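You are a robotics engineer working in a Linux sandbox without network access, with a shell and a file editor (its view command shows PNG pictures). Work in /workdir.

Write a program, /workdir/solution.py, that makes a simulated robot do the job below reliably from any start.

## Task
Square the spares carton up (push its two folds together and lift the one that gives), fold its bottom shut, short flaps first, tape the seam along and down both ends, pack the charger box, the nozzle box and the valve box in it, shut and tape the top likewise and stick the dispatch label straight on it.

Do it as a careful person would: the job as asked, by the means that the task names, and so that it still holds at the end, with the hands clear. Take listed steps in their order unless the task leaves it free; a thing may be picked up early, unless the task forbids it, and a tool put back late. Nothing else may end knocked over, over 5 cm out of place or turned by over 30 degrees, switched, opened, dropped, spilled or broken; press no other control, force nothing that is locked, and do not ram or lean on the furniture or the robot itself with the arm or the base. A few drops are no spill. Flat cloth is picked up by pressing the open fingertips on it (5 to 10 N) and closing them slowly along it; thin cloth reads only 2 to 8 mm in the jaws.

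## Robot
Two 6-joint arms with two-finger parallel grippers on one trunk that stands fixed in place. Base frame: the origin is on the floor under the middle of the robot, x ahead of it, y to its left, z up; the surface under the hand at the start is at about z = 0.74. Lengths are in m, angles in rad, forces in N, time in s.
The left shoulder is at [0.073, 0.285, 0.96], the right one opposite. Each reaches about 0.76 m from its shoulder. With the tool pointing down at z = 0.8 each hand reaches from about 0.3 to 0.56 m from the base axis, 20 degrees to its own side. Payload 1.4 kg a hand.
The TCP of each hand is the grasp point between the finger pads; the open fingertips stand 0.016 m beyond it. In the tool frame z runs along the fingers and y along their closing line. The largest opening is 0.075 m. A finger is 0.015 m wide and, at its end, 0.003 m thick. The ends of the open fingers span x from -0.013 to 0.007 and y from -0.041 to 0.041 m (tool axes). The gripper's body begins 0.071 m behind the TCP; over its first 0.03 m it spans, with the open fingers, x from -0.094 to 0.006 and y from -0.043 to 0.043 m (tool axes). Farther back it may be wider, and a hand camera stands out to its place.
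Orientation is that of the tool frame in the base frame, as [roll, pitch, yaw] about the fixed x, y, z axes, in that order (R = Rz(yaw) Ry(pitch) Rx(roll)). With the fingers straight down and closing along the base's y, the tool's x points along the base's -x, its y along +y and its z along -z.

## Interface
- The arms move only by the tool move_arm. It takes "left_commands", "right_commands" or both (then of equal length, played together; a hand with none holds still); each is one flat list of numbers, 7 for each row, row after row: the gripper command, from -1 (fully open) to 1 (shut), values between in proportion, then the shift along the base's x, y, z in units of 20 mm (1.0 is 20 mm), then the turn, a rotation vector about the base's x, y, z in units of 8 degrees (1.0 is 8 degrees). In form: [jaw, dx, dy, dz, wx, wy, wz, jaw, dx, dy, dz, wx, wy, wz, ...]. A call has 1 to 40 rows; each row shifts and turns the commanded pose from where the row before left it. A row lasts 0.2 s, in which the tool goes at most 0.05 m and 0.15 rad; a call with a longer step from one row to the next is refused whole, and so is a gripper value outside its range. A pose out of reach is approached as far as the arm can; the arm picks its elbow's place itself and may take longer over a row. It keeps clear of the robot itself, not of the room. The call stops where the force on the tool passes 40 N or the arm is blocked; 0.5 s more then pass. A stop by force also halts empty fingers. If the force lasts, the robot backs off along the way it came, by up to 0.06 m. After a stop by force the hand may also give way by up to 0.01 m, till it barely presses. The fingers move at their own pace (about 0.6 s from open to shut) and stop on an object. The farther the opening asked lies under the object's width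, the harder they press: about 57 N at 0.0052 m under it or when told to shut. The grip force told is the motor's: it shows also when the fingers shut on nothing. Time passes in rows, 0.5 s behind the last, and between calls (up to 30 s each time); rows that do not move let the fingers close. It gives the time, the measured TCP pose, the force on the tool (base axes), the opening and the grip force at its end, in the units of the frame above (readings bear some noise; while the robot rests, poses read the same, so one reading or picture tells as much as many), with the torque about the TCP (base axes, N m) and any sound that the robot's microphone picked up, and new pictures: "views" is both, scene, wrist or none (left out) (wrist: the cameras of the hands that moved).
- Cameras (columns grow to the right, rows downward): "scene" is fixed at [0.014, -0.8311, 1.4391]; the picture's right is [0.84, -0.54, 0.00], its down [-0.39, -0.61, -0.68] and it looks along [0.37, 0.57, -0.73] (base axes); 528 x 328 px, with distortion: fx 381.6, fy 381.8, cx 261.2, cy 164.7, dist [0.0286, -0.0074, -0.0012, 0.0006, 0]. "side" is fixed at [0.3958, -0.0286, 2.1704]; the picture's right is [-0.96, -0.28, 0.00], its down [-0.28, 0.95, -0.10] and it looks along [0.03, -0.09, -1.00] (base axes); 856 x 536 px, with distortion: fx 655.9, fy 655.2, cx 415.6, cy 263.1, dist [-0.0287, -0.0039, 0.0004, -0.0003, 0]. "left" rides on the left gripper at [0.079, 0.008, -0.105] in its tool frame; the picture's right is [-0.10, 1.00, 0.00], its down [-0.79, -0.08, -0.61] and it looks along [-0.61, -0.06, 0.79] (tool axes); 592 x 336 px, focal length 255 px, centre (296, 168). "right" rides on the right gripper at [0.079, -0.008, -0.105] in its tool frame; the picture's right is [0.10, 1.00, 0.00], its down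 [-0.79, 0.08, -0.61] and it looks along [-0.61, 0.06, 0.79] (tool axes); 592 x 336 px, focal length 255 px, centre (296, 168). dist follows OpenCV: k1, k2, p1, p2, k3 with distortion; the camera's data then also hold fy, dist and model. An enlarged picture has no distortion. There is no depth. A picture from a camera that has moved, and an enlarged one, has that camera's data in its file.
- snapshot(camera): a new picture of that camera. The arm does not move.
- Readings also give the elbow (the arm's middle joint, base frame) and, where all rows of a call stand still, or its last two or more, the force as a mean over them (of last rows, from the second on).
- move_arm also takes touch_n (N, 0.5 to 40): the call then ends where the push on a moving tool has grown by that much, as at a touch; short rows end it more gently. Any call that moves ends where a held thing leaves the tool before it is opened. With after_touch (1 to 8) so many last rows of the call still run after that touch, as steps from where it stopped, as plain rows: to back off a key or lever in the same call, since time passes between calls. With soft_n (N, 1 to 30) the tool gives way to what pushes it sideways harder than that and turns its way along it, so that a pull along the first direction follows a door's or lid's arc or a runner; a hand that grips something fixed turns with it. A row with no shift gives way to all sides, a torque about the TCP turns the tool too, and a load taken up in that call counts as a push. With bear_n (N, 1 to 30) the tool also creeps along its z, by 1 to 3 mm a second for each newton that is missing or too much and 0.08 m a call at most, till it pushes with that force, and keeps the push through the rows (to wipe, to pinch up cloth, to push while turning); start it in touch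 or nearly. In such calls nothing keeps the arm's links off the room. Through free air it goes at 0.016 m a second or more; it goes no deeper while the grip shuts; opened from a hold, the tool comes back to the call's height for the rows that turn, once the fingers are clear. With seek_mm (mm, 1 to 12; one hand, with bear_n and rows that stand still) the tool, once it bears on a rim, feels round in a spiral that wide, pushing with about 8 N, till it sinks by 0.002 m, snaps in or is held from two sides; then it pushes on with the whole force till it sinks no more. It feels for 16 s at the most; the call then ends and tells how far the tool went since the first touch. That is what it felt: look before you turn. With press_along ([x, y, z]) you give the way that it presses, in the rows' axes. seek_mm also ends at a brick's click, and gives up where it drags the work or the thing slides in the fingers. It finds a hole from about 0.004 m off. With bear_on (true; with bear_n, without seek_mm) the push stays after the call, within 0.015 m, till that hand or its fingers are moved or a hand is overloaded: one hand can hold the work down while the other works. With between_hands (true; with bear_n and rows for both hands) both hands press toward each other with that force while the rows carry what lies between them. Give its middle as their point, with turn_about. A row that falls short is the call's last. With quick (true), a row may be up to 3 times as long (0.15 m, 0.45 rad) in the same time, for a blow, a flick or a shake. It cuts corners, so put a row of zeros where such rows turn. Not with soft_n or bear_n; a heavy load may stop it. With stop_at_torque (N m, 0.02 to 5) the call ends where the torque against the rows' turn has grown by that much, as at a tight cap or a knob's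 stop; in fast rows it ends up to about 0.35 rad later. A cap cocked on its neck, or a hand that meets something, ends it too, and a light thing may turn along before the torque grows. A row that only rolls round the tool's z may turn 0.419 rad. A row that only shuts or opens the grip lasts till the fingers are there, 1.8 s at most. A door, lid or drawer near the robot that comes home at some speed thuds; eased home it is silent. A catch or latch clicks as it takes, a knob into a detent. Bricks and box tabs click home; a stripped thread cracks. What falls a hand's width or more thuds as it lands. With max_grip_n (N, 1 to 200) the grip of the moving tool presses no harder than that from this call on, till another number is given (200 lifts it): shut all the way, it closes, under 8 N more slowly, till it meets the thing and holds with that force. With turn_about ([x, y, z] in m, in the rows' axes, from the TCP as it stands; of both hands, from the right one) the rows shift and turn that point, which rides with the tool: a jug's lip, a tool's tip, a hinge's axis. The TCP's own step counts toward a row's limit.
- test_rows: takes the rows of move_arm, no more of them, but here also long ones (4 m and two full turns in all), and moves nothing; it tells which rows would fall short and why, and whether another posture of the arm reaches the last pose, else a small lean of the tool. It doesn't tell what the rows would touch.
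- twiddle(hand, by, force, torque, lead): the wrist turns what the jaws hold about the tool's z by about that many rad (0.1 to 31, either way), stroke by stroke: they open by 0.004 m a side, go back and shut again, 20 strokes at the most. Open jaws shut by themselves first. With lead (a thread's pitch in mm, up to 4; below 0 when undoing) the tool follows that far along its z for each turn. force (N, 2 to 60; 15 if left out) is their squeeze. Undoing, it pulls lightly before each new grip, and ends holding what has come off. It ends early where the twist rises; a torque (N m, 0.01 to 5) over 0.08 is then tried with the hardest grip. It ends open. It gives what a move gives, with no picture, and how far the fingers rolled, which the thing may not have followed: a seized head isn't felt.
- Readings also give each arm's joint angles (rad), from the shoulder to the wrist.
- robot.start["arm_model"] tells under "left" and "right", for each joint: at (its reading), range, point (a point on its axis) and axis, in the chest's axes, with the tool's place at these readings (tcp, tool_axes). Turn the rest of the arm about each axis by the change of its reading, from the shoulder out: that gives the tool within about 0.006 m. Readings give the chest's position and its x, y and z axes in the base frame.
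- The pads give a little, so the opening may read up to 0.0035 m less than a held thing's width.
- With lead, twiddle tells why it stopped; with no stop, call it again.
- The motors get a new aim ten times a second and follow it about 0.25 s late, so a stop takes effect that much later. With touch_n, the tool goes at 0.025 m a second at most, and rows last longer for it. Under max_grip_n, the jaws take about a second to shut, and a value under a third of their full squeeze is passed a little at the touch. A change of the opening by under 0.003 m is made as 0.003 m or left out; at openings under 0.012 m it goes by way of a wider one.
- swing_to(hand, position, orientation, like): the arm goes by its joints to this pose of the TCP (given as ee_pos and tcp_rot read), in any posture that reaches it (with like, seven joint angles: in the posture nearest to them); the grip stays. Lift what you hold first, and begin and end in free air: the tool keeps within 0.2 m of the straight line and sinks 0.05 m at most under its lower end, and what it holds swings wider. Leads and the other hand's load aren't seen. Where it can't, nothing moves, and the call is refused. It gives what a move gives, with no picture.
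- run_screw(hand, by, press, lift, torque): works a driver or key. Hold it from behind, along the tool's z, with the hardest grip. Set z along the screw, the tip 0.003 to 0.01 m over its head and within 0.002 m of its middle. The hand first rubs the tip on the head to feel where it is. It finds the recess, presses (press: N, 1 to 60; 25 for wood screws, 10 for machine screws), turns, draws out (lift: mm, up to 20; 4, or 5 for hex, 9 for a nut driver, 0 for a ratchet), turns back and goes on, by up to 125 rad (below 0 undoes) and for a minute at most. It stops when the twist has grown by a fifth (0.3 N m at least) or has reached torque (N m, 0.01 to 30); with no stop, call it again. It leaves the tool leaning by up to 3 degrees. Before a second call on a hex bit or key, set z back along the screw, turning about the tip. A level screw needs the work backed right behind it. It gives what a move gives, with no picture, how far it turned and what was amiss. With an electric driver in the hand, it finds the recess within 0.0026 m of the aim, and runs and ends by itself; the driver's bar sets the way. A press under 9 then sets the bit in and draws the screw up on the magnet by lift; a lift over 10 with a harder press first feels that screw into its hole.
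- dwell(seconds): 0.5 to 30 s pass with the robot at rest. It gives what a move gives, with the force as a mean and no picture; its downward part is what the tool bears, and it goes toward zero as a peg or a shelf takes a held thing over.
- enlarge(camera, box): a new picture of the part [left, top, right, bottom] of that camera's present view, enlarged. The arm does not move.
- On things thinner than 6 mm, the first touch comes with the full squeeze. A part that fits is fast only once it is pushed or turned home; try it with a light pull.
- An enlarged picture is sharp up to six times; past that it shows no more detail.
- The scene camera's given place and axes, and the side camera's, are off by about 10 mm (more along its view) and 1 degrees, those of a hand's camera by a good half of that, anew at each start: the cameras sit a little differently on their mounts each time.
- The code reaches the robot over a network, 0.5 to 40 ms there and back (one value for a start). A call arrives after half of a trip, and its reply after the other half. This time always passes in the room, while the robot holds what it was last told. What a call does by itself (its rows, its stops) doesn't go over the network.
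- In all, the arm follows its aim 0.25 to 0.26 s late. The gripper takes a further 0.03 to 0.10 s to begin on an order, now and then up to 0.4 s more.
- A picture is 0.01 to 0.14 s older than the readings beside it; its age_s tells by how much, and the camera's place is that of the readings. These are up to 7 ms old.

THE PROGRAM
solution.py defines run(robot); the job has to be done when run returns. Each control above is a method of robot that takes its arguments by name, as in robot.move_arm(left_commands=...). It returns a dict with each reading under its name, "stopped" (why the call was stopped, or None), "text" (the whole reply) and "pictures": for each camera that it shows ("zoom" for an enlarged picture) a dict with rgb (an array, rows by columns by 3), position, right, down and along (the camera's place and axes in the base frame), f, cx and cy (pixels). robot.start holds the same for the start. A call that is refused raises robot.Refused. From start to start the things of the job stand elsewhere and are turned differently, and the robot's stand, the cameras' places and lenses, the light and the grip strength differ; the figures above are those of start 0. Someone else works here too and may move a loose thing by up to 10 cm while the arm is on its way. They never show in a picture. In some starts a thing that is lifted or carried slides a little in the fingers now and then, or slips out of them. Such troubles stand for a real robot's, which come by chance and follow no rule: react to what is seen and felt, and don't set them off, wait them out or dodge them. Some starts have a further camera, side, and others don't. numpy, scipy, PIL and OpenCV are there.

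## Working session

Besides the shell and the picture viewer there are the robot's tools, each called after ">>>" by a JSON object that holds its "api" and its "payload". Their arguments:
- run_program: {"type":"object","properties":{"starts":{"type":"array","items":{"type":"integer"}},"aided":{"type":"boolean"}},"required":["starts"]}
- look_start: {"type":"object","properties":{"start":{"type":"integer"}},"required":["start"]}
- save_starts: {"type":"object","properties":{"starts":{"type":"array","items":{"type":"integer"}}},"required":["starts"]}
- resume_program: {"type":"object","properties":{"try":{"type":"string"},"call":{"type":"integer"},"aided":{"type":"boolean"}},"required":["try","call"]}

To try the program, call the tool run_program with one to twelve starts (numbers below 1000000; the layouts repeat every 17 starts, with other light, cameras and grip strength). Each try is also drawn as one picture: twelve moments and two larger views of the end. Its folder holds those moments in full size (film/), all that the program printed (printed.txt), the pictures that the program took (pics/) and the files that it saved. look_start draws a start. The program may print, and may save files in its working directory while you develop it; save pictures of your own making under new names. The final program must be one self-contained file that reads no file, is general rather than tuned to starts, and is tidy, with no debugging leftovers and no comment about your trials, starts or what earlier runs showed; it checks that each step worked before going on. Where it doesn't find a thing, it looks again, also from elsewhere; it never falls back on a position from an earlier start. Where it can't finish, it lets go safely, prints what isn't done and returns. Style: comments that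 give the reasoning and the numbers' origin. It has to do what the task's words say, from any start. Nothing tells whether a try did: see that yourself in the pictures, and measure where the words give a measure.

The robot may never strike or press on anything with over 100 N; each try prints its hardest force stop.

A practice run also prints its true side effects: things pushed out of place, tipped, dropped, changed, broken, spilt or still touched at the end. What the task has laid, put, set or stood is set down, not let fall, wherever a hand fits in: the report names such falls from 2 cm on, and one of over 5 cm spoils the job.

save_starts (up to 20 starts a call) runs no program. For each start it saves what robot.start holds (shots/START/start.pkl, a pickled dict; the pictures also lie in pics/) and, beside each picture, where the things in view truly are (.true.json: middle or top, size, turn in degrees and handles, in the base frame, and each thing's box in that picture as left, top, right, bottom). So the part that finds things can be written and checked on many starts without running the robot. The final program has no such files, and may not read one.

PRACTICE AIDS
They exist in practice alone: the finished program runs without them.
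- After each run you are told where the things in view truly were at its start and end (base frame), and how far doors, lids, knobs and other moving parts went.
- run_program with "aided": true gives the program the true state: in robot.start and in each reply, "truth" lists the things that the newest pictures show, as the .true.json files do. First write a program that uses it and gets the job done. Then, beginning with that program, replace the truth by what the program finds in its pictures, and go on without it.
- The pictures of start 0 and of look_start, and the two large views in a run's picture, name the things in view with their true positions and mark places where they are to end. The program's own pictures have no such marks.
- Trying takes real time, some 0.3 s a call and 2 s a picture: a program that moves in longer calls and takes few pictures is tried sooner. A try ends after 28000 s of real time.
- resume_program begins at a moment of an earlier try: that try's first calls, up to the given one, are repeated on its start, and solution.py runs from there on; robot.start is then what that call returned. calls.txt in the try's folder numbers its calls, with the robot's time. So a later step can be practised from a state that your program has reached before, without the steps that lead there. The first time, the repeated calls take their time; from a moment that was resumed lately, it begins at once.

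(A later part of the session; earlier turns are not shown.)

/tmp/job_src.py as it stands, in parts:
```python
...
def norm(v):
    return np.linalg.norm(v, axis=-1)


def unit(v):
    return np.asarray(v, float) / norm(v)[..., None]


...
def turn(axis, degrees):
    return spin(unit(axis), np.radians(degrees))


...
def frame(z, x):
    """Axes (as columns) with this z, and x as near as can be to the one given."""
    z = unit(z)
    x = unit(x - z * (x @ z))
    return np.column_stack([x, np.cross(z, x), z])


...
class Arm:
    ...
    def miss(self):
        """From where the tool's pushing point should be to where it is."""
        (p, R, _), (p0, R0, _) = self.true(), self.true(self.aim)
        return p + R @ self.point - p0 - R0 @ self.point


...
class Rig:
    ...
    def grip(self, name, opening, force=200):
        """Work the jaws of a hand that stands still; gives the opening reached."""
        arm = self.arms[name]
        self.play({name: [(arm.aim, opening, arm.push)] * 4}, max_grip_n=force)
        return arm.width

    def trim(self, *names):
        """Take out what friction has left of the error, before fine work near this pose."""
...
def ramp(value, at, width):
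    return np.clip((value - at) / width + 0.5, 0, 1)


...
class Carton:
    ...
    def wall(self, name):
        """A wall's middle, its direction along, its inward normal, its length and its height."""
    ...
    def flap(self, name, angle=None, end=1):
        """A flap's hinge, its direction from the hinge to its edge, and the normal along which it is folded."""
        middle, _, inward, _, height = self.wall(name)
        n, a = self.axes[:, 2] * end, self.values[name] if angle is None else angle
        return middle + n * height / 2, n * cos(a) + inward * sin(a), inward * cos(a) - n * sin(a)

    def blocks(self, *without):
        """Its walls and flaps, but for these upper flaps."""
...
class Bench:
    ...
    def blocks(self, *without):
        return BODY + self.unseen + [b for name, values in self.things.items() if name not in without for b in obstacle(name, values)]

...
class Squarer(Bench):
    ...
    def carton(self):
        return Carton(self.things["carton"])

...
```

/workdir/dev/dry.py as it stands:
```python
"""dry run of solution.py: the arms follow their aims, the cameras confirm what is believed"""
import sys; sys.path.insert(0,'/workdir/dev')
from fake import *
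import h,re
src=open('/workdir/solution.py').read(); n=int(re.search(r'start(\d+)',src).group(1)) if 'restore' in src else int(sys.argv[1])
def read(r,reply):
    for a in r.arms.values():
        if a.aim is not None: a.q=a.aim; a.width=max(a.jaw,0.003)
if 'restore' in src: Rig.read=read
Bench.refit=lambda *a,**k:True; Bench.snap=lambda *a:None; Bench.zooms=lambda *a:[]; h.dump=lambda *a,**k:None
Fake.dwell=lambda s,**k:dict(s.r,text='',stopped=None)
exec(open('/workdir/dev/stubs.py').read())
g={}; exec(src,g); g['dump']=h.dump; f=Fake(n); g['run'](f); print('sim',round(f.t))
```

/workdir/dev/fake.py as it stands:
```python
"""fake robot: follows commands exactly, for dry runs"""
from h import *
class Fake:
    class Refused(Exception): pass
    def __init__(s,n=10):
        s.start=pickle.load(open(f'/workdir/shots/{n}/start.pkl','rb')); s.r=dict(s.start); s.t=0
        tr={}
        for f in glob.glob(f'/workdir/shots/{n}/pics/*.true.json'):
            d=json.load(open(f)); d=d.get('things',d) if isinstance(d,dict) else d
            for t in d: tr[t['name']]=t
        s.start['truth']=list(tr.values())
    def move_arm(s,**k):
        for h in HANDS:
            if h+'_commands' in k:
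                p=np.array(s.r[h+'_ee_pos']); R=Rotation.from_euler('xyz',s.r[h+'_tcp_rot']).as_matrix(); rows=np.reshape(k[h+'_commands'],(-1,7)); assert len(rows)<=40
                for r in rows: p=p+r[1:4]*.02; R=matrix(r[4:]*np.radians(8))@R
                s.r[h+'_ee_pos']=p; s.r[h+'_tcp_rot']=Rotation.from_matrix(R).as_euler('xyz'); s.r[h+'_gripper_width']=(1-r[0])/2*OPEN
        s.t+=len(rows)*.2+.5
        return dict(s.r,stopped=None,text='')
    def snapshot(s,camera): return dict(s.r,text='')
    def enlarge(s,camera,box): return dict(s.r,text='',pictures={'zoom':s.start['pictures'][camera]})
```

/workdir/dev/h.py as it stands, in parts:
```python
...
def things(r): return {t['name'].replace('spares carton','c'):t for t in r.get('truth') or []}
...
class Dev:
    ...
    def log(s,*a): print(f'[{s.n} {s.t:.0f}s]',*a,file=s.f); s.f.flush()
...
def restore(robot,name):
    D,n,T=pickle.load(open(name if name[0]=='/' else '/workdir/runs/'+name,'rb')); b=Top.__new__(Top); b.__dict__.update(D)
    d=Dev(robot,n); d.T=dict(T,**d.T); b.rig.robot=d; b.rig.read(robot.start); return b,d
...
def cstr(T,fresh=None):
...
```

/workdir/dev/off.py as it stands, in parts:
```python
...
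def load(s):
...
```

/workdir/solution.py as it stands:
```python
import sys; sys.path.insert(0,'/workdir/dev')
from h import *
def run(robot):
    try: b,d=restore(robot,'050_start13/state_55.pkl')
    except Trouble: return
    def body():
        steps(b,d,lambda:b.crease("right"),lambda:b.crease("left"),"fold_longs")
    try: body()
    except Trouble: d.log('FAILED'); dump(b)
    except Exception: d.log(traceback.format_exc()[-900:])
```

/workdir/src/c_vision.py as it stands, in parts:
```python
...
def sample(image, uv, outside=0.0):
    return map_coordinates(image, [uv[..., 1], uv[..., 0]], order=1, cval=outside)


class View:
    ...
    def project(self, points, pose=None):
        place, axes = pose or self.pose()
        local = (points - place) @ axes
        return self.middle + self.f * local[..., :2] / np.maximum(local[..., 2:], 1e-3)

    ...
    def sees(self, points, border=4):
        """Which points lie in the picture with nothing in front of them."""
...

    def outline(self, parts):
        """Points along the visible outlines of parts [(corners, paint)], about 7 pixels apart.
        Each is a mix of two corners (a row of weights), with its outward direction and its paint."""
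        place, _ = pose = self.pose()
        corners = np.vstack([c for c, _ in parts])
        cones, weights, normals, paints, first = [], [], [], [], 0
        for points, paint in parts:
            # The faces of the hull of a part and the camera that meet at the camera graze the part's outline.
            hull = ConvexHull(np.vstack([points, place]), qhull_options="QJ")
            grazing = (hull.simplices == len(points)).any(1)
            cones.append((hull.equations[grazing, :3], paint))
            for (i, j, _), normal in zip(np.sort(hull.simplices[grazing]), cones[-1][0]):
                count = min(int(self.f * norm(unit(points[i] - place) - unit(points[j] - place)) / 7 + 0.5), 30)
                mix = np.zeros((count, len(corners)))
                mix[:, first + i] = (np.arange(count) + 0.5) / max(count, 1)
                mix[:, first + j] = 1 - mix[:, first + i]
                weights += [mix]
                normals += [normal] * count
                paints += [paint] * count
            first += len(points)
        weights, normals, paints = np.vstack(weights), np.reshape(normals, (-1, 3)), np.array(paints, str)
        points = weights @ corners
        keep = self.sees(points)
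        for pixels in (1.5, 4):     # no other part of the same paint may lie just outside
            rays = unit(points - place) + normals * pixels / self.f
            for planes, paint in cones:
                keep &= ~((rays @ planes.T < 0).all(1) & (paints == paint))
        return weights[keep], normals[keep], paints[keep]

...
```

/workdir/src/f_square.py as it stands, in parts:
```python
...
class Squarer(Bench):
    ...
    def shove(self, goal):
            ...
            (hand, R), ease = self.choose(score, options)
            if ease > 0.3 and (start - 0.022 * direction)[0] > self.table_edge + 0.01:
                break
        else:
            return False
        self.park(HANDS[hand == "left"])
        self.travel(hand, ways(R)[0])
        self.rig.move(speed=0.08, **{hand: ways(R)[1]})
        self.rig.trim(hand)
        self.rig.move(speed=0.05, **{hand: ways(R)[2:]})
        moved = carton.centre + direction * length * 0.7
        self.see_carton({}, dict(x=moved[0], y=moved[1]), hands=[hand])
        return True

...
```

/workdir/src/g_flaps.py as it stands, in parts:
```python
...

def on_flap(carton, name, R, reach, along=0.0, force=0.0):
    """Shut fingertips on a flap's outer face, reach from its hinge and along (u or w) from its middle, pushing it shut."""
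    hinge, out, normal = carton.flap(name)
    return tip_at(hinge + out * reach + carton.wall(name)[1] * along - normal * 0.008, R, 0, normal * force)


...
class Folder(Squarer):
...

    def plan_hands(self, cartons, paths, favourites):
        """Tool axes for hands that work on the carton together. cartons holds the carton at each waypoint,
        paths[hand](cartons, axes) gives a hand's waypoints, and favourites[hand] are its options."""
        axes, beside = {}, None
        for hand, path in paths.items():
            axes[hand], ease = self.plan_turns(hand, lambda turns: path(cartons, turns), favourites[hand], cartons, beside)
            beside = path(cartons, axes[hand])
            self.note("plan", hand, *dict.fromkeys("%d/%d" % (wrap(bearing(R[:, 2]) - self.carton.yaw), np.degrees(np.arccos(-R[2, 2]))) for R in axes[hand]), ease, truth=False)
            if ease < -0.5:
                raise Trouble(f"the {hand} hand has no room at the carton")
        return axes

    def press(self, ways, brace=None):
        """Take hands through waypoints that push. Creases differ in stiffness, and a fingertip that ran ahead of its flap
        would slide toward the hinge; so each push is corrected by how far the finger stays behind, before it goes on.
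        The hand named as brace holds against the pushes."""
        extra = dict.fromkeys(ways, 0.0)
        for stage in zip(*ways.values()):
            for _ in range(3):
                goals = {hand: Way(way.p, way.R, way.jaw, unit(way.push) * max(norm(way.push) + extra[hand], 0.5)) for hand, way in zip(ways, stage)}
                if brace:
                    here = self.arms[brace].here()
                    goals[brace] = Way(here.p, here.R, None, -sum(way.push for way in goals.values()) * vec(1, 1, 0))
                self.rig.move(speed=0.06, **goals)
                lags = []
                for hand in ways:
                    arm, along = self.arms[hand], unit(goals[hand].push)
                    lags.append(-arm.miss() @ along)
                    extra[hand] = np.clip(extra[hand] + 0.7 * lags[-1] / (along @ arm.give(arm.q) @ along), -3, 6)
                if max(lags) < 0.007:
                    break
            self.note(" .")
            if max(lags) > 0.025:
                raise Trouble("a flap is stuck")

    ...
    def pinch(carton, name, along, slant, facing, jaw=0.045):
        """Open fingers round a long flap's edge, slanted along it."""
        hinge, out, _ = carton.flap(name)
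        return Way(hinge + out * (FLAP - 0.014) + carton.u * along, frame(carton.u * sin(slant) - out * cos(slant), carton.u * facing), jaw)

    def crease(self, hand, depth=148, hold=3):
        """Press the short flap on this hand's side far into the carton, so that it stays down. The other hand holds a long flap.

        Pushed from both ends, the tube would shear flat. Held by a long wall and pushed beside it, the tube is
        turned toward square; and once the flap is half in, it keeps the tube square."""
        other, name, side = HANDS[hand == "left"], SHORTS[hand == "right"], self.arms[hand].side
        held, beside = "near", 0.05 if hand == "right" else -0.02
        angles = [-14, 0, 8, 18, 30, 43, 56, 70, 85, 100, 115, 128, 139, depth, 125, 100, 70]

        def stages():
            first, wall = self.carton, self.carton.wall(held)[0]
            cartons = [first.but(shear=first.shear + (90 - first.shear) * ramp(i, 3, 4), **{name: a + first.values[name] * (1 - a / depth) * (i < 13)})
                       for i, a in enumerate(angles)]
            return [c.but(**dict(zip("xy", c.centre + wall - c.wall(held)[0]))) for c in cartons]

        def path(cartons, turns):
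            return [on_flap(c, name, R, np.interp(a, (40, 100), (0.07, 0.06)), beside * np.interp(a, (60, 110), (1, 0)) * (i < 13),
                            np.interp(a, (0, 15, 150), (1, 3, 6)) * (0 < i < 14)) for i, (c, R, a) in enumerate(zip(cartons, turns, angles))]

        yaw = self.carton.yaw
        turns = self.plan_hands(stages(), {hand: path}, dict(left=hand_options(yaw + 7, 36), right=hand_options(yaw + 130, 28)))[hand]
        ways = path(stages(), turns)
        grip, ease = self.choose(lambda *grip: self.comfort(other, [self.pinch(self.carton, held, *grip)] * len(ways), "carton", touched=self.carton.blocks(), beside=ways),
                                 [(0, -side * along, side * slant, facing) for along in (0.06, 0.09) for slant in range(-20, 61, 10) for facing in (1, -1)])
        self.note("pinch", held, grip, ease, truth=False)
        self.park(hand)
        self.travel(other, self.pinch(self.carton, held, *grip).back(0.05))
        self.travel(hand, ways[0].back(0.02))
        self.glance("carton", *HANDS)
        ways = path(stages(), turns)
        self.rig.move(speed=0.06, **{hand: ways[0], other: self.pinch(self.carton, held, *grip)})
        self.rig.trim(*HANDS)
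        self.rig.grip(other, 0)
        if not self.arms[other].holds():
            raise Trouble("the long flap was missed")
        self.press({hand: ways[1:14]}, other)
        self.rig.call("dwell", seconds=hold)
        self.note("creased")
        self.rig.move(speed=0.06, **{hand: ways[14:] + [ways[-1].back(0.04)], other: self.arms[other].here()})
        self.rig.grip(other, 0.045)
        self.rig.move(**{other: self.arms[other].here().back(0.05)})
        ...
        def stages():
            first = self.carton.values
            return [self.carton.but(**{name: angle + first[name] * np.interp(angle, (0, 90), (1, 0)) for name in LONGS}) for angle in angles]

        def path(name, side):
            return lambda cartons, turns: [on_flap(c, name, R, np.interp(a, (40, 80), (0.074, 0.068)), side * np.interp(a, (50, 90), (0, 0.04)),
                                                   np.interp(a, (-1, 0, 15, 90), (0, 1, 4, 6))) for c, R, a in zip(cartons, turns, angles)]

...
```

```bash
cd /workdir; dev/M
```

```text
== 053_start13
[55 87s] plan right 115/27 130/27 0.489 | |
[55 87s] pinch near [-0.06, 40, -1] 1.0 | |
[62 99s] glance carton -0 1 near 0 far -6 x 0.384 y -0.192 yaw -64 shear 77 (0.71 280) | sh 77 b 0,-0,0,-8.9 0.305,-0.212 yaw -63
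. sh 78 b 0,2.5,1,-8.9 0.305,-0.214 yaw -64 | l [2 -5 5] [0 0 0] r [0 1 -8] [-1 1 3]
. sh 86 b 0,5.8,1,-8.9 0.308,-0.218 yaw -63 | l [3 -8 6] [0 0 0] r [-1 4 -6] [-1 1 2]
. sh 91 b 0,10,1,-8.9 wall(0.309,-0.218,0.880) yaw -63 | l [5 -8 6] [0 -1 0] r [-2 3 -5] [-1 1 1]
. sh 96 b 0,10,1,-8.9 wall(0.312,-0.218,0.881) yaw -62 | l [6 -7 7] [0 0 0] r [-1 -2 -1] [-1 2 -1]
. sh 99 b 0,13,0,-8.9 0.314,-0.215 yaw -62 | l [7 -6 6] [0 -2 0] r [9 -9 -3] [-3 4 -2]
. sh 100 b 0,16,-0,-8.9 0.313,-0.212 yaw -62 tilt 91 | l [8 -5 6] [1 -3 0] r [12 -12 -1] [-4 6 -7]
. sh 100 b 0,18,-1.2,-8.9 0.312,-0.213 yaw -62 tilt 91 | l [7 -6 6] [0 -2 0] r [23 -13 5] [-4 5 -10]
. sh 100 b 0,21,-1.5,-8.9 0.311,-0.213 yaw -62 tilt 91 | l [5 -6 5] [0 0 0] r [38 -15 11] [-4 3 -11]
. sh 99 b 0,23,-1.6,-8.9 0.308,-0.212 yaw -62 | l [1 -5 4] [-1 2 0] r [45 -18 13] [-4 1 -11]
. sh 99 b 0,24,-1.7,-8.9 0.308,-0.211 yaw -62 | l [0 -4 3] [-2 5 0] r [49 -25 15] [-2 0 -10]
. sh 98 b 0,25,-1.5,-8.9 0.307,-0.208 yaw -62 | l [-1 -1 3] [-2 5 -1] r [47 -32 12] [-2 0 -9]
. sh 98 b 0,25,-1.3,-8.9 0.306,-0.207 yaw -62 | l [-1 0 3] [-2 4 -1] r [45 -24 20] [-1 0 -8]
. sh 98 b 0,25,-1.3,-8.9 0.306,-0.207 yaw -62 | l [-1 0 3] [-1 2 -1] r [44 -15 24] [-1 0 -8]
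[101 125s] creased | sh 98 b 0,26,-1.3,-8.9 0.306,-0.207 yaw -62 | l [-1 0 3] [-1 2 -1] r [44 -13 24] [-1 0 -8]
[108 131s] crease carton -1 88 near 0 far -10 x 0.361 y -0.142 yaw -63 shear 93 (0.66 285) | sh 92 b -0,14,-1.2,-8.9 0.291,-0.184 yaw -63
[108 131s] DONE 
[108 131s] plan left 7/36 7/27 0.503 | |
[108 131s] pinch near [0.09, 10, -1] 0.566 | |
[115 146s] glance carton NOT FOUND | sh 84 b 0,12,-1.2,-9.0 0.261,-0.165 yaw -67
[118 151s] trouble: the long flap was ed ['crease:1546']
[118 151s] FAILED
[118 151s] cpu 5
```

```bash
cd /workdir; python - <<'E'
s=open('src/g_flaps.py').read()
s=s.replace('''        held, beside = "near", 0.05 if hand == "right" else -0.02
''','''        held, beside = "far" if hand == "right" else "near", 0.055 * side
''')
s=s.replace('beside * np.interp(a, (60, 110), (1, 0)) * (i < 13)','beside * np.interp(a, (30, 100), (1, 0)) * (i < 13)')
s=s.replace('(90 - first.shear) * ramp(i, 3, 4)','(90 - first.shear) * ramp(i, 6, 4)')
s=s.replace("hinge, out, _ = carton.flap(name)\n        return Way(hinge + out * (FLAP - 0.014)","hinge, out, _ = carton.flap(name, -6)\n        return Way(hinge + out * (FLAP - 0.016)")
s=s.replace("if max(lags) > 0.025:","if max(norm(self.arms[hand].miss()) for hand in ways) > 0.03:")
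open('src/g_flaps.py','w').write(s)
E
python dev/dry.py | grep -E 'plan|pinch|trou|Err'
```

```text
[55 0s] plan right 130/36 130/27 130/19 0.738 |  |
[55 0s] pinch far [-0.06, 50, -1] 1.0 |  |
[78 0s] plan left 7/36 7/27 0.503 |  |
[78 0s] pinch near [0.09, 10, -1] 0.814 |  |
[101 0s] plan left 8/58 0.564 |  |
[101 0s] plan right 125/42 0.82 |  |
```

>>> {"api": "resume_program", "payload": {"try": "050_start13", "call": 55, "aided": true}}

```text
start 13: the program ran to its end; ended at 118 s after 36 calls; force stops 0; side effects: spares carton back bottom is still touched; spares carton right bottom is still touched; picture: runs/054_start13/film.png
truly, at the start (base frame, m): spares carton middle [0.416, -0.183, 0.742], turned -78.0 degrees; charger box middle [0.542, 0.272, 0.76], turned 33.0 degrees; spares carton inside top [0.373, -0.193, 0.828], turned -78.0 degrees; nozzle box middle [0.34, 0.076, 0.756], turned -5.0 degrees; valve box middle [0.349, 0.194, 0.758], turned 171.0 degrees; dispatch label middle [0.598, 0.122, 0.815], turned -84.0 degrees; spares carton left bottom flap middle [0.321, -0.168, 0.749], turned to 0.0 degrees (shut 90.0, open 0.0); spares carton front bottom flap middle [0.325, -0.203, 0.742], turned to 0.0 degrees (shut 90.0, open 0.0); spares carton left wall middle [0.409, -0.149, 0.749], turned to 2.0 degrees (shut 90.0, open 0.0); spares carton left top flap middle [0.497, -0.13, 0.749], turned to 0.0 degrees (shut 90.0, open 0.0); spares carton back bottom flap middle [0.36, -0.369, 0.752], turned to 0.0 degrees (shut 90.0, open 0.0); spares carton front top flap middle [0.508, -0.164, 0.742], turned to 0.0 degrees (shut 90.0, open 0.0); spares carton back wall middle [0.452, -0.349, 0.752], turned to 178.0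 degrees (shut 90.0, open 0.0); spares carton right bottom flap middle [0.371, -0.403, 0.745], turned to -0.0 degrees (shut 90.0, open 0.0); spares carton right wall middle [0.459, -0.384, 0.745], turned to 2.0 degrees (shut 90.0, open 0.0); spares carton back top flap middle [0.543, -0.33, 0.752], turned to 0.0 degrees (shut 90.0, open 0.0)
truly, at the end (base frame, m): spares carton middle [0.3, -0.169, 0.876], turned -64.0 degrees; charger box middle [0.542, 0.272, 0.76], turned 33.0 degrees; spares carton inside top [0.378, -0.131, 0.921], turned -64.0 degrees; nozzle box middle [0.34, 0.076, 0.756], turned -5.0 degrees; valve box middle [0.349, 0.194, 0.758], turned 171.0 degrees; dispatch label middle [0.598, 0.122, 0.815], turned -84.0 degrees; spares carton right bottom flap middle [0.439, -0.262, 0.963], turned to 22.8 degrees (shut 90.0, open 0.0); spares carton back bottom flap middle [0.48, -0.166, 0.97], turned to -8.8 degrees (shut 90.0, open 0.0); spares carton right wall middle [0.44, -0.279, 0.876], turned to 63.7 degrees (shut 90.0, open 0.0); spares carton back wall middle [0.474, -0.169, 0.876], turned to 116.3 degrees (shut 90.0, open 0.0); spares carton left bottom flap middle [0.335, -0.059, 0.966], turned to 0.0 degrees (shut 90.0, open 0.0); spares carton right top flap middle [0.439, -0.279, 0.787], turned to 0.3 degrees (shut 90.0, open 0.0); spares carton front bottom flap middle [0.301, -0.169, 0.97], turned to 0.1 degrees (shut 90.0, open 0.0); spares carton left wall middle [0.335, -0.059, 0.876], turned to 63.7 degrees (shut 90.0, open 0.0); spares carton back top flap middle [0.473, -0.169, 0.783], turned to 1.5 degrees (shut 90.0, open 0.0); spares carton front top flap middle [0.301, -0.169, 0.783], turned to 0.1 degrees (shut 90.0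, open 0.0)
truly, parts that move: spares carton left bottom flap turns from 90 (shut) to 0 (open) degrees: 0 at the start, 0 to 0 on the way, 0 at the end; spares carton front bottom flap turns from 90 (shut) to 0 (open) degrees: 0 at the start, 0 to 0.1 on the way, 0.1 at the end; spares carton left wall turns from 90 (shut) to 0 (open) degrees: 2 at the start, 2 to 77.4 on the way, 63.7 at the end; spares carton left top flap turns from 90 (shut) to 0 (open) degrees: 0 at the start, 0 to 1.2 on the way, 1.2 at the end; spares carton back bottom flap turns from 90 (shut) to 0 (open) degrees: 0 at the start, -8.9 to 0 on the way, -8.8 at the end; spares carton front top flap turns from 90 (shut) to 0 (open) degrees: 0 at the start, -0.1 to 1.4 on the way, 0.1 at the end; spares carton back wall turns from 90 (shut) to 0 (open) degrees: 178 at the start, 102.6 to 178 on the way, 116.3 at the end; spares carton right bottom flap turns from 90 (shut) to 0 (open) degrees: -0 at the start, -0 to 22.8 on the way, 22.8 at the end
```

```bash
cd /workdir; dev/M
```

```text
== 054_start13
[55 87s] plan right 130/36 130/27 130/19 0.738 | |
[55 87s] pinch far [-0.06, 50, -1] 1.0 | |
[62 100s] glance carton -0 1 near 0 far -6 x 0.384 y -0.192 yaw -64 shear 77 (0.71 306) | sh 77 b 0,-0,0,-8.9 0.305,-0.212 yaw -63
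. sh 77 b 0,1.6,0,-6.6 0.305,-0.211 yaw -64 | l [-1 -5 4] [0 0 0] r [-2 2 -2] [0 1 1]
. sh 77 b 0,6.8,0,-6.6 0.305,-0.211 yaw -64 | l [-1 -5 4] [1 -1 0] r [-1 0 -2] [0 2 0]
. sh 77 b 0,13,0,-6.5 0.305,-0.211 yaw -64 | l [-1 -5 4] [1 -2 0] r [0 -4 -2] [-1 3 0]
. sh 64 b 0,19,0,-6.6 0.300,-0.172 yaw -64 | l [0 -5 4] [1 -2 0] r [-6 -1 4] [0 3 -4]
. sh 63 b 0,18,0,-6.7 0.300,-0.171 yaw -64 | l [0 -5 4] [1 -2 0] r [-11 -15 -9] [0 5 -1]
. sh 63 b 0,19,0,-6.9 0.301,-0.169 yaw -64 | l [0 -5 4] [1 -3 0] r [1 -18 -1] [-1 7 -7]
. sh 63 b 0,21,0,-8.1 0.300,-0.170 yaw -64 | l [1 -3 4] [1 -3 -1] r [2 -19 -1] [-1 6 -9]
. sh 63 b 0,22,0,-8.5 0.299,-0.170 yaw -64 | l [0 -3 4] [1 -1 -1] r [5 -18 1] [0 4 -11]
. sh 63 b 0,22,0,-8.7 0.299,-0.170 yaw -64 | l [0 -2 3] [0 1 -1] r [12 -22 14] [2 2 -16]
. sh 64 b 0,23,0,-8.8 0.300,-0.169 yaw -64 | l [2 0 3] [-1 3 -1] r [17 -27 23] [4 1 -19]
[91 118s] trouble: a flap is stuck ['crease:1547', 'press:1504']
[91 118s] FAILED
[91 118s] cpu 2
```

```bash
cd /workdir; python - <<'E'
s=open('src/g_flaps.py').read()
s=s.replace('''        held, beside = "far" if hand == "right" else "near", 0.055 * side
''','''        held, beside = "near", (-0.02, 0, 0.04, 0.04, 0) if hand == "right" else (-0.04, -0.04, -0.04, -0.02, 0)
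''')
s=s.replace('beside * np.interp(a, (30, 100), (1, 0)) * (i < 13)','np.interp(a, (8, 18, 35, 70, 110), beside) * (i < 13)')
s=s.replace('(90 - first.shear) * ramp(i, 6, 4)','(90 - first.shear) * ramp(i, 2.5, 3)')
s=s.replace("carton.flap(name, -6)","carton.flap(name, 0)")
s=s.replace("        self.rig.trim(*HANDS)\n        self.rig.grip(other, 0)","        self.rig.trim(hand)\n        self.rig.grip(other, 0)")
open('src/g_flaps.py','w').write(s)
E
python dev/dry.py | grep -E 'plan|pinch|trou|Err'
```

```text
[55 0s] plan right 130/27 0.489 |  |
[55 0s] pinch near [-0.06, 40, -1] 1.0 |  |
[78 0s] plan left 7/36 7/27 0.503 |  |
[78 0s] pinch near [0.09, 0, 1] 0.487 |  |
[101 0s] plan left 8/52 8/58 0.818 |  |
[101 0s] plan right 125/42 0.82 |  |
```

>>> {"api": "resume_program", "payload": {"try": "050_start13", "call": 55, "aided": true}}

```text
start 13: the program ran to its end; ended at 115 s after 30 calls; force stops 0; side effects: spares carton front bottom is still touched; spares carton right bottom is still touched; picture: runs/055_start13/film.png
truly, at the start (base frame, m): spares carton middle [0.416, -0.183, 0.742], turned -78.0 degrees; charger box middle [0.542, 0.272, 0.76], turned 33.0 degrees; spares carton inside top [0.373, -0.193, 0.828], turned -78.0 degrees; nozzle box middle [0.34, 0.076, 0.756], turned -5.0 degrees; valve box middle [0.349, 0.194, 0.758], turned 171.0 degrees; dispatch label middle [0.598, 0.122, 0.815], turned -84.0 degrees; spares carton left bottom flap middle [0.321, -0.168, 0.749], turned to 0.0 degrees (shut 90.0, open 0.0); spares carton front bottom flap middle [0.325, -0.203, 0.742], turned to 0.0 degrees (shut 90.0, open 0.0); spares carton left wall middle [0.409, -0.149, 0.749], turned to 2.0 degrees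 (shut 90.0, open 0.0); spares carton left top flap middle [0.497, -0.13, 0.749], turned to 0.0 degrees (shut 90.0, open 0.0); spares carton back bottom flap middle [0.36, -0.369, 0.752], turned to 0.0 degrees (shut 90.0, open 0.0); spares carton front top flap middle [0.508, -0.164, 0.742], turned to 0.0 degrees (shut 90.0, open 0.0); spares carton back wall middle [0.452, -0.349, 0.752], turned to 178.0 degrees (shut 90.0, open 0.0); spares carton right bottom flap middle [0.371, -0.403, 0.745], turned to -0.0 degrees (shut 90.0, open 0.0); spares carton right wall middle [0.459, -0.384, 0.745], turned to 2.0 degrees (shut 90.0, open 0.0); spares carton back top flap middle [0.543, -0.33, 0.752], turned to 0.0 degrees (shut 90.0, open 0.0)
truly, at the end (base frame, m): spares carton middle [0.312, -0.21, 0.876], turned -62.0 degrees; charger box middle [0.542, 0.272, 0.76], turned 33.0 degrees; spares carton inside top [0.389, -0.169, 0.921], turned -62.0 degrees; nozzle box middle [0.34, 0.076, 0.756], turned -5.0 degrees; valve box middle [0.349, 0.194, 0.758], turned 171.0 degrees; dispatch label middle [0.598, 0.122, 0.815], turned -84.0 degrees; spares carton right bottom flap middle [0.423, -0.248, 0.965], turned to 13.5 degrees (shut 90.0, open 0.0); spares carton front bottom flap middle [0.311, -0.211, 0.97], turned to -2.2 degrees (shut 90.0, open 0.0); spares carton right wall middle [0.431, -0.255, 0.876], turned to 107.8 degrees (shut 90.0, open 0.0); spares carton left bottom flap middle [0.315, -0.041, 0.966], turned to 0.0 degrees (shut 90.0, open 0.0); spares carton back bottom flap middle [0.439, -0.082, 0.97], turned to -8.9 degrees (shut 90.0, open 0.0); spares carton left wall middle [0.315, -0.041, 0.876], turned to 107.8 degrees (shut 90.0,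 open 0.0); spares carton back wall middle [0.433, -0.086, 0.876], turned to 72.2 degrees (shut 90.0, open 0.0); spares carton right top flap middle [0.431, -0.255, 0.787], turned to 0.3 degrees (shut 90.0, open 0.0); spares carton front top flap middle [0.312, -0.21, 0.783], turned to -0.0 degrees (shut 90.0, open 0.0); spares carton left top flap middle [0.315, -0.041, 0.787], turned to 1.2 degrees (shut 90.0, open 0.0)
truly, parts that move: spares carton left bottom flap turns from 90 (shut) to 0 (open) degrees: 0 at the start, 0 to 0 on the way, 0 at the end; spares carton front bottom flap turns from 90 (shut) to 0 (open) degrees: 0 at the start, -2.2 to 0.1 on the way, -2.2 at the end; spares carton left wall turns from 90 (shut) to 0 (open) degrees: 2 at the start, 2 to 107.8 on the way, 107.8 at the end; spares carton left top flap turns from 90 (shut) to 0 (open) degrees: 0 at the start, 0 to 1.2 on the way, 1.2 at the end; spares carton back bottom flap turns from 90 (shut) to 0 (open) degrees: 0 at the start, -8.9 to 0 on the way, -8.9 at the end; spares carton front top flap turns from 90 (shut) to 0 (open) degrees: 0 at the start, -0.4 to 0 on the way, -0 at the end; spares carton back wall turns from 90 (shut) to 0 (open) degrees: 178 at the start, 72.2 to 178 on the way, 72.2 at the end; spares carton right bottom flap turns from 90 (shut) to 0 (open) degrees: -0 at the start, -0 to 13.5 on the way, 13.5 at the end
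```

```bash
cd /workdir; dev/M
```

```text
== 055_start13
[55 87s] plan right 130/27 0.489 | |
[55 87s] pinch near [-0.06, 40, -1] 1.0 | |
[62 99s] glance carton -0 1 near 0 far -6 x 0.384 y -0.192 yaw -64 shear 77 (0.67 325) | sh 77 b 0,-0,0,-8.9 0.305,-0.212 yaw -63
. sh 77 b 0,1,-0,-8.9 0.305,-0.212 yaw -64 | l [-1 -1 4] [1 -1 -1] r [-2 1 -2] [0 1 1]
. sh 82 b 0,6.1,-0,-8.9 0.306,-0.212 yaw -64 | l [-1 -2 5] [1 -2 -1] r [-2 0 -2] [0 2 0]
. sh 91 b 0,10,-1,-8.9 0.312,-0.212 yaw -62 | l [3 -2 5] [1 -3 -1] r [-4 -1 0] [0 3 -1]
. sh 103 b 0,8.5,-1.1,-8.9 0.314,-0.211 yaw -62 | l [4 -1 5] [1 -2 -1] r [-4 0 -1] [-1 2 -1]
. sh 107 b 0,9,-1.1,-8.9 0.315,-0.210 yaw -61 | l [5 -1 5] [0 -2 -1] r [-5 -3 1] [0 3 -3]
. sh 108 b 0,11,-1.4,-8.9 0.314,-0.209 yaw -62 | l [4 -1 5] [0 -2 -1] r [2 -6 1] [-1 3 -4]
. sh 108 b 0,12,-1.9,-8.9 0.315,-0.209 yaw -62 | l [5 -1 5] [1 -3 -1] r [10 -10 3] [-2 4 -8]
. sh 108 b 0,14,-2.2,-8.9 0.312,-0.210 yaw -62 | l [3 -1 5] [0 -1 -1] r [26 -13 6] [-3 3 -11]
[85 115s] trouble: a flap is stuck ['crease:1547', 'press:1504']
[85 115s] FAILED
[85 115s] cpu 2
```

```bash
cd /workdir; python - <<'E'
s=open('src/g_flaps.py').read()
s=s.replace('''def on_flap(carton, name, R, reach, along=0.0, force=0.0):
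    """Shut fingertips''','''def on_flap(carton, name, R, reach, along=0.0, force=0.0, jaw=0.0):
    """Fingertips''').replace("normal * 0.008, R, 0, normal * force)","normal * 0.008, R, jaw, normal * force)")
s=s.replace('''        held, beside = "near", (-0.02, 0, 0.04, 0.04, 0) if hand == "right" else (-0.04, -0.04, -0.04, -0.02, 0)
''','''        held = "near"
''')
a=s.index("        def path(cartons, turns):\n            return [on_flap(c, name, R, np.interp(a, (40, 100)"); b=s.index("        ways = path(stages(), turns)\n        grip")
s=s[:a]+'''        def path(cartons, turns):
            ways = []
            for i, (carton, R, angle) in enumerate(zip(cartons, turns, angles)):
                abreast = np.cross(carton.flap(name, min(angle, 43))[2], R[:, 2])
                R = frame(R[:, 2], np.cross(abreast * (abreast @ R[:, 1]), R[:, 2]))
                ways.append(on_flap(carton, name, R, 0.062, -0.012 * (angle < 80), np.interp(angle, (0, 15, 150), (1, 3, 6)) * (0 < i < 14), OPEN * (angle < 95 and i < 14)))
            return ways

        u, w = self.carton.u, self.carton.w
        options = [(abs(ahead) / 60 + abs(lean - 30) / 200, turn(u, ahead) @ turn(w, side * lean) @ frame(-Z, facing * u))
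                   for ahead in range(-6, 31, 6) for lean in range(0, 49, 8) for facing in (1, -1)]
        turns = self.plan_hands(stages(), {hand: path}, {hand: options})[hand]
'''+s[b:]
s=s.replace('(90 - first.shear) * ramp(i, 2.5, 3)','(90 - first.shear) * ramp(i, 1.5, 2)')
open('src/g_flaps.py','w').write(s)
E
python dev/dry.py | grep -E 'plan|pinch|trou|Err|line'
```

```text
[55 0s] plan right 90/6 63/0 -180/7 0.522 |  |
[55 0s] pinch near [-0.06, 50, -1] 1.0 |  |
[78 0s] plan left 0/32 0/24 0.766 |  |
[78 0s] pinch near [0.09, 0, 1] 0.487 |  |
[101 0s] plan left 8/52 8/58 0.818 |  |
[101 0s] plan right 125/42 0.82 |  |
```

>>> {"api": "resume_program", "payload": {"try": "050_start13", "call": 55, "aided": true}}

```text
start 13: the program ran to its end; ended at 190 s after 115 calls; force stops 0; side effects: spares carton front bottom is still touched; spares carton back bottom is still touched; picture: runs/056_start13/film.png
truly, at the start (base frame, m): spares carton middle [0.416, -0.183, 0.742], turned -78.0 degrees; charger box middle [0.542, 0.272, 0.76], turned 33.0 degrees; spares carton inside top [0.373, -0.193, 0.828], turned -78.0 degrees; nozzle box middle [0.34, 0.076, 0.756], turned -5.0 degrees; valve box middle [0.349, 0.194, 0.758], turned 171.0 degrees; dispatch label middle [0.598, 0.122, 0.815], turned -84.0 degrees; spares carton left bottom flap middle [0.321, -0.168, 0.749], turned to 0.0 degrees (shut 90.0, open 0.0); spares carton front bottom flap middle [0.325, -0.203, 0.742], turned to 0.0 degrees (shut 90.0, open 0.0); spares carton left wall middle [0.409, -0.149, 0.749], turned to 2.0 degrees (shut 90.0, open 0.0); spares carton left top flap middle [0.497, -0.13, 0.749], turned to 0.0 degrees (shut 90.0, open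 0.0); spares carton back bottom flap middle [0.36, -0.369, 0.752], turned to 0.0 degrees (shut 90.0, open 0.0); spares carton front top flap middle [0.508, -0.164, 0.742], turned to 0.0 degrees (shut 90.0, open 0.0); spares carton back wall middle [0.452, -0.349, 0.752], turned to 178.0 degrees (shut 90.0, open 0.0); spares carton right bottom flap middle [0.371, -0.403, 0.745], turned to -0.0 degrees (shut 90.0, open 0.0); spares carton right wall middle [0.459, -0.384, 0.745], turned to 2.0 degrees (shut 90.0, open 0.0); spares carton back top flap middle [0.543, -0.33, 0.752], turned to 0.0 degrees (shut 90.0, open 0.0)
truly, at the end (base frame, m): spares carton middle [0.324, -0.219, 0.876], turned -60.0 degrees; charger box middle [0.542, 0.272, 0.76], turned 33.0 degrees; spares carton inside top [0.398, -0.175, 0.921], turned -60.0 degrees; nozzle box middle [0.34, 0.076, 0.756], turned -5.0 degrees; valve box middle [0.349, 0.194, 0.758], turned 171.0 degrees; dispatch label middle [0.598, 0.122, 0.815], turned -84.0 degrees; spares carton front bottom flap middle [0.332, -0.214, 0.969], turned to 12.5 degrees (shut 90.0, open 0.0); spares carton back bottom flap middle [0.452, -0.139, 0.963], turned to 31.9 degrees (shut 90.0, open 0.0); spares carton left bottom flap middle [0.359, -0.105, 0.923], turned to 90.3 degrees (shut 90.0, open 0.0); spares carton right bottom flap middle [0.437, -0.242, 0.928], turned to 83.7 degrees (shut 90.0, open 0.0); spares carton back wall middle [0.472, -0.128, 0.876], turned to 89.0 degrees (shut 90.0, open 0.0); spares carton left wall middle [0.336, -0.068, 0.876], turned to 91.0 degrees (shut 90.0, open 0.0); spares carton right wall middle [0.459, -0.278, 0.876], turned to 91.0 degrees (shut 90.0, open 0.0); spares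 carton front top flap middle [0.322, -0.22, 0.783], turned to -2.7 degrees (shut 90.0, open 0.0); spares carton right top flap middle [0.459, -0.278, 0.786], turned to 0.3 degrees (shut 90.0, open 0.0); label feeder middle [0.624, 0.125, 0.777], turned -84.0 degrees
truly, parts that move: spares carton left bottom flap turns from 90 (shut) to 0 (open) degrees: 0 at the start, 0 to 154.6 on the way, 90.3 at the end; spares carton front bottom flap turns from 90 (shut) to 0 (open) degrees: 0 at the start, -0.2 to 13.4 on the way, 12.5 at the end; spares carton left wall turns from 90 (shut) to 0 (open) degrees: 2 at the start, 2 to 92.1 on the way, 91 at the end; spares carton left top flap turns from 90 (shut) to 0 (open) degrees: 0 at the start, 0 to 1.2 on the way, 1.2 at the end; spares carton back bottom flap turns from 90 (shut) to 0 (open) degrees: 0 at the start, -9.6 to 31.9 on the way, 31.9 at the end; spares carton front top flap turns from 90 (shut) to 0 (open) degrees: 0 at the start, -3.1 to 2.3 on the way, -2.7 at the end; spares carton back wall turns from 90 (shut) to 0 (open) degrees: 178 at the start, 87.9 to 178 on the way, 89 at the end; spares carton right bottom flap turns from 90 (shut) to 0 (open) degrees: -0 at the start, -0 to 139.7 on the way, 83.7 at the end
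```

```bash
cd /workdir; dev/M
```

```text
== 056_start13
[55 87s] plan right 90/6 63/0 -180/7 0.522 | |
[55 87s] pinch near [-0.06, 50, -1] 1.0 | |
[62 100s] glance carton -0 1 near 0 far -6 x 0.384 y -0.191 yaw -64 shear 77 (0.65 274) | sh 77 b 0,-0,0,-8.9 0.305,-0.212 yaw -63
. sh 78 b 0,10,-0,-8.9 0.306,-0.211 yaw -64 | l [-1 1 0] [1 -2 0] r [2 -5 -1] [-1 2 0]
. sh 79 b 0,21,-0,-8.9 0.307,-0.214 yaw -64 | l [1 -1 1] [1 -2 0] r [6 -5 -3] [-3 4 2]
. sh 87 b 0,30,-0,-8.9 0.309,-0.216 yaw -64 | l [2 -2 2] [1 -3 0] r [3 3 -6] [-3 4 1]
. sh 89 b 0,38,-0,-8.9 0.309,-0.218 yaw -64 | l [2 -3 2] [1 -2 0] r [1 1 -8] [-3 4 1]
. sh 89 b 0,49,0,-8.9 0.308,-0.218 yaw -65 | l [2 -4 2] [1 -1 0] r [2 4 -6] [-2 2 0]
. sh 90 b 0,62,0,-8.9 0.308,-0.218 yaw -65 | l [1 -4 2] [0 0 0] r [3 3 -9] [-2 2 1]
. sh 90 b 0,73,0,-8.9 0.307,-0.218 yaw -65 | l [1 -3 1] [0 1 0] r [4 -1 -8] [-2 1 2]
. sh 88 b 0,80,0,-8.9 0.311,-0.216 yaw -63 | l [3 -2 1] [-1 1 0] r [2 -6 -3] [-1 1 0]
. sh 88 b 0,92,0,-8.9 0.308,-0.214 yaw -64 | l [2 -1 0] [-1 1 0] r [1 -3 -2] [-1 0 0]
. sh 88 b 0,108,0,-8.9 0.308,-0.214 yaw -65 | l [2 -1 0] [-1 2 0] r [1 -5 -2] [0 0 0]
. sh 88 b 0,122,0,-8.9 0.308,-0.214 yaw -65 | l [1 -1 0] [-1 2 0] r [1 -5 -3] [0 0 0]
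. sh 88 b 0,132,0,-8.9 0.308,-0.214 yaw -65 | l [1 -1 0] [-1 3 0] r [2 -2 -4] [0 -1 0]
. sh 87 b 0,139,0,-8.9 0.308,-0.214 yaw -65 | l [1 -1 0] [-2 3 0] r [4 -1 -4] [0 -2 1]
[93 121s] creased | sh 87 b 0,140,0,-8.9 0.308,-0.214 yaw -65 | l [1 -1 0] [-2 3 0] r [4 -1 -5] [0 -2 1]
[100 127s] crease carton -1 97 near 0 far -9 x 0.383 y -0.183 yaw -66 shear 89 (0.71 270) | sh 88 b 0,95,0,-8.9 0.307,-0.215 yaw -65
[100 127s] DONE 
[100 127s] plan left 0/32 0/24 0.766 | |
[100 127s] pinch near [0.09, 10, 1] 0.711 | |
[107 138s] glance carton -1 97 near 0 far -9 x 0.382 y -0.183 yaw -66 shear 89 (0.57 267) | sh 88 b 0,95,0,-8.9 0.307,-0.215 yaw -65
. sh 88 b 2.8,81,0,-8.9 0.307,-0.215 yaw -65 | l [1 1 -1] [0 -1 0] r [1 0 -2] [-1 1 1]
. sh 87 b 7.0,81,0,-8.9 0.307,-0.215 yaw -65 | l [-1 2 -2] [1 -2 0] r [1 1 -2] [-1 2 1]
. sh 87 b 14,81,0,-9 0.307,-0.215 yaw -65 | l [-3 4 -5] [1 -3 0] r [1 2 -2] [-2 3 0]
. sh 87 b 19,81,0,-10 0.307,-0.217 yaw -65 | l [-7 12 -12] [2 -5 -1] r [0 1 -2] [-2 4 1]
. sh 87 b 38,81,0,-10 0.307,-0.217 yaw -65 | l [-6 10 -14] [2 -5 -3] r [0 1 -2] [-3 5 1]
. sh 87 b 48,81,-0,-10 0.307,-0.218 yaw -65 | l [-7 12 -11] [2 -5 -5] r [1 0 -2] [-2 4 2]
. sh 87 b 61,81,0,-10 0.307,-0.218 yaw -66 | l [-9 14 -8] [2 -4 -7] r [0 -1 -2] [-2 3 1]
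. sh 88 b 93,81,-0,-10 0.309,-0.218 yaw -66 | l [-17 13 -11] [2 -2 -7] r [2 -2 -2] [-1 2 2]
. sh 88 b 114,81,1,-10 0.305,-0.219 yaw -66 | l [-3 10 -13] [-1 1 -4] r [0 -4 -2] [0 1 2]
. sh 88 b 130,81,1,-10 0.305,-0.219 yaw -66 | l [-3 9 -12] [-1 2 -3] r [0 -4 -1] [0 0 2]
. sh 88 b 147,81,1,-10 0.305,-0.219 yaw -66 | l [-5 10 -17] [-1 2 0] r [0 -4 -1] [0 -1 2]
. sh 92 b 137,81,1,-10 0.306,-0.219 yaw -65 | l [0 2 -1] [-1 2 -2] r [0 -4 -1] [0 0 2]
. sh 92 b 155,81,1,-10 0.306,-0.219 yaw -65 | l [-2 7 -12] [-1 2 1] r [0 -4 -1] [0 -1 2]
[139 160s] creased | sh 92 b 155,81,1,-10 0.306,-0.219 yaw -65 | l [-2 7 -12] [-1 2 1] r [1 -4 -1] [0 -1 3]
[146 166s] crease carton 85 85 near -1 far -10 x 0.378 y -0.181 yaw -65 shear 92 (0.66 296) | sh 92 b 90,81,1,-10 0.306,-0.219 yaw -65
[146 166s] DONE 
[146 166s] plan left 8/52 8/58 0.79 | |
[146 166s] plan right 125/42 1.0 | |
[153 178s] glance carton 85 85 near -1 far -10 x 0.379 y -0.180 yaw -65 shear 92 (0.63 266) | sh 92 b 90,81,1,-10 0.306,-0.219 yaw -65
. sh 91 b 90,81,1.5,-5.8 0.304,-0.220 yaw -65 | l [3 -1 -9] [-2 1 2] r [3 1 -2] [-1 -1 3]
. sh 90 b 90,81,7.4,1.5 0.304,-0.220 yaw -64 | l [-1 -5 -6] [-3 1 2] r [1 0 -3] [1 0 2]
. sh 90 b 90,81,11,15 0.309,-0.221 yaw -62 | l [-6 -7 -8] [-4 1 1] r [0 -2 -3] [2 1 0]
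. sh 90 b 90,82,13,21 0.317,-0.221 yaw -60 | l [4 1 -3] [-4 -1 -1] r [-7 -4 -9] [3 1 1]
. sh 91 b 90,82,13,24 0.320,-0.219 yaw -60 | l [16 7 1] [-8 -2 -3] r [-19 -8 -16] [8 4 -3]
[170 190s] trouble: a move was stopped: stopped in row 1 (left hand): the arm was blocked (hand on something outside); the command ['fold_longs:1588', 'press:1494', 'move:382', 'play:350']
[170 190s] FAILED
[170 190s] cpu 8
```

```bash
cd /workdir; python - <<'E'
s=open('src/c_vision.py').read()
s=s.replace('''    def outline(self, parts):''','''    def contrast(self, a, b):
        """How clearly an edge shows along the lines from a to b (rows of points), summed over those that are in view.
        Each counts from -0.4 (no edge) to 0.6."""
        if "slope" not in self.maps:
            shade = np.log(cv2.GaussianBlur(np.float32(self.rgb[..., 0]), (0, 0), 1.0) + 15)
            self.maps["slope"] = [cv2.Sobel(shade, -1, *order) / 8 for order in ((1, 0), (0, 1))]
        points = a[..., None, :] + np.linspace(0.06, 0.94, 16)[:, None] * (b - a)[..., None, :]
        uv = self.project(points)
        across = unit(uv[..., -1:, :] - uv[..., :1, :] + 1e-9)[..., ::-1] * vec(1, -1)
        slope = np.abs(sum(sample(m, uv) * across[..., k] for k, m in enumerate(self.maps["slope"])))
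        return ((slope / (slope + 0.03) - 0.4) * self.sees(points)).sum(-1)

    def outline(self, parts):''')
open('src/c_vision.py','w').write(s)
s=open('src/g_flaps.py').read()
s=s.replace('''    def plan_hands(self''','''    def read_flaps(self, views):
        """Measure the upper flaps' angles by their free edges, which show even against other card."""
        angles = np.arange(-70, 126, 1.5)
        for name in FLAPS[::-1] * 2:
            carton = self.carton
            _, along, _, length, _ = carton.wall(name)
            hinge, out, normal = carton.flap(name, angles[:, None])
            score = np.zeros(len(angles))
            for view in views:
                view.screens = carton.blocks(name) + self.blocks("carton")
                for face in (-1, 1):
                    left, right = (hinge + normal * face * BOARD / 2 + along * s * (length / 2 - 0.002) for s in (-1, 1))
                    edge = out * (FLAP - 0.001)
                    score += view.contrast(left + edge, right + edge) + 0.3 * sum(view.contrast(end + 0.3 * edge, end + edge) for end in (left, right))
            self.things["carton"] = dict(carton.values, **{name: angles[score.argmax()]})
            self.scores = dict(getattr(self, "scores", {}), **{name: score})

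    def plan_hands(self''')
open('src/g_flaps.py','w').write(s)
E
cat > /tmp/t.py <<'E'
import sys; sys.path.insert(0,'/workdir/dev')
from fake import *
b,d=restore(Fake(13),'050_start13/state_55.pkl')
for f in sorted(glob.glob('/workdir/runs/049_start9/fit_*c.pkl')+glob.glob('/workdir/runs/05[36]*/fit_*c.pkl')):
    name,old,new,views,T=pickle.load(open(f,'rb'))
    if new['rests']=='lying' or new is old: continue
    b.things={'carton':new}; t=time.time(); b.read_flaps(views); v=b.things['carton']
    ang=np.arange(-70,126,1.5); sec=[]
    for n in FLAPS:
        s=b.scores[n]; sec.append('%d/%d'%(s.max(),s[abs(ang-v[n])>8].max()))
    print(f[14:],len(views),np.round([v[n] for n in FLAPS]),cstr(T).split(' t ')[0],sec,'%.1f'%(time.time()-t))
E
python /tmp/t.py
```

```text
049_start9/fit_108c.pkl 4 [89. 92. 52. 26.] sh 91 b 90,90,52,25 ['21/10', '32/15', '38/5', '42/8'] 0.8Traceback (most recent call last):
  File "/tmp/t.py", line 6, in <module>
    if new['rests']=='lying' or new is old: continue
       ~~~^^^^^^^^^
KeyError: 'rests'
```

```bash
cd /workdir; sed -i "s/if new\['rests'\]=='lying' or new is old/if name!='carton' or new['rests']=='lying' or new is old/" /tmp/t.py; python /tmp/t.py
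```

```text
049_start9/fit_108c.pkl 4 [89. 92. 52. 26.] sh 91 b 90,90,52,25 ['21/10', '32/15', '38/5', '42/8'] 0.8
049_start9/fit_132c.pkl 4 [89. 90. 52. 26.] sh 88 b 90,90,52,23 ['40/19', '31/16', '56/13', '55/10'] 0.8
049_start9/fit_55c.pkl 4 [ 0.  2. -2.  0.] sh 87 b 0,-0,1,0 ['59/-5', '56/5', '48/-3', '58/18'] 0.8
049_start9/fit_61c.pkl 4 [ 0.  2. -2.  0.] sh 87 b 0,-0,1,0 ['44/3', '20/-2', '24/2', '39/7'] 0.8
049_start9/fit_71c.pkl 4 [90. 90. -4. -1.] sh 88 b 90,90,-1.4,-1.4 ['56/1', '23/0', '29/3', '31/17'] 0.8
049_start9/fit_77c.pkl 4 [92. 92. -6. -1.] sh 88 b 90,90,-1.4,-1.4 ['30/15', '29/11', '24/-2', '43/14'] 0.7
053_start13/fit_108c.pkl 4 [  0.  14.  -4. -10.] sh 92 b -0,14,-1.2,-8.9 ['35/10', '37/6', '37/-1', '36/11'] 0.8
053_start13/fit_62c.pkl 4 [  0.   0.  -1. -10.] sh 77 b 0,-0,0,-8.9 ['39/0', '27/-1', '32/-3', '38/14'] 0.7
056_start13/fit_100c.pkl 4 [ -1.  95.  -1. -10.] sh 88 b 0,95,0,-8.9 ['25/4', '37/6', '38/-3', '32/15'] 0.8
056_start13/fit_107c.pkl 4 [ -2.  94.   0. -10.] sh 88 b 0,95,0,-8.9 ['30/5', '41/17', '33/-4', '27/6'] 0.7
056_start13/fit_146c.pkl 4 [ 89.  80.   0. -10.] sh 92 b 90,81,1,-10 ['38/11', '61/11', '40/-3', '34/2'] 0.7
056_start13/fit_153c.pkl 4 [ 90.  82.  -1. -10.] sh 92 b 90,81,1,-10 ['36/20', '47/18', '32/10', '49/23'] 0.7
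056_start13/fit_62c.pkl 4 [  0.   0.  -1. -10.] sh 77 b 0,-0,0,-8.9 ['25/-1', '25/8', '25/-5', '22/8'] 0.7
```

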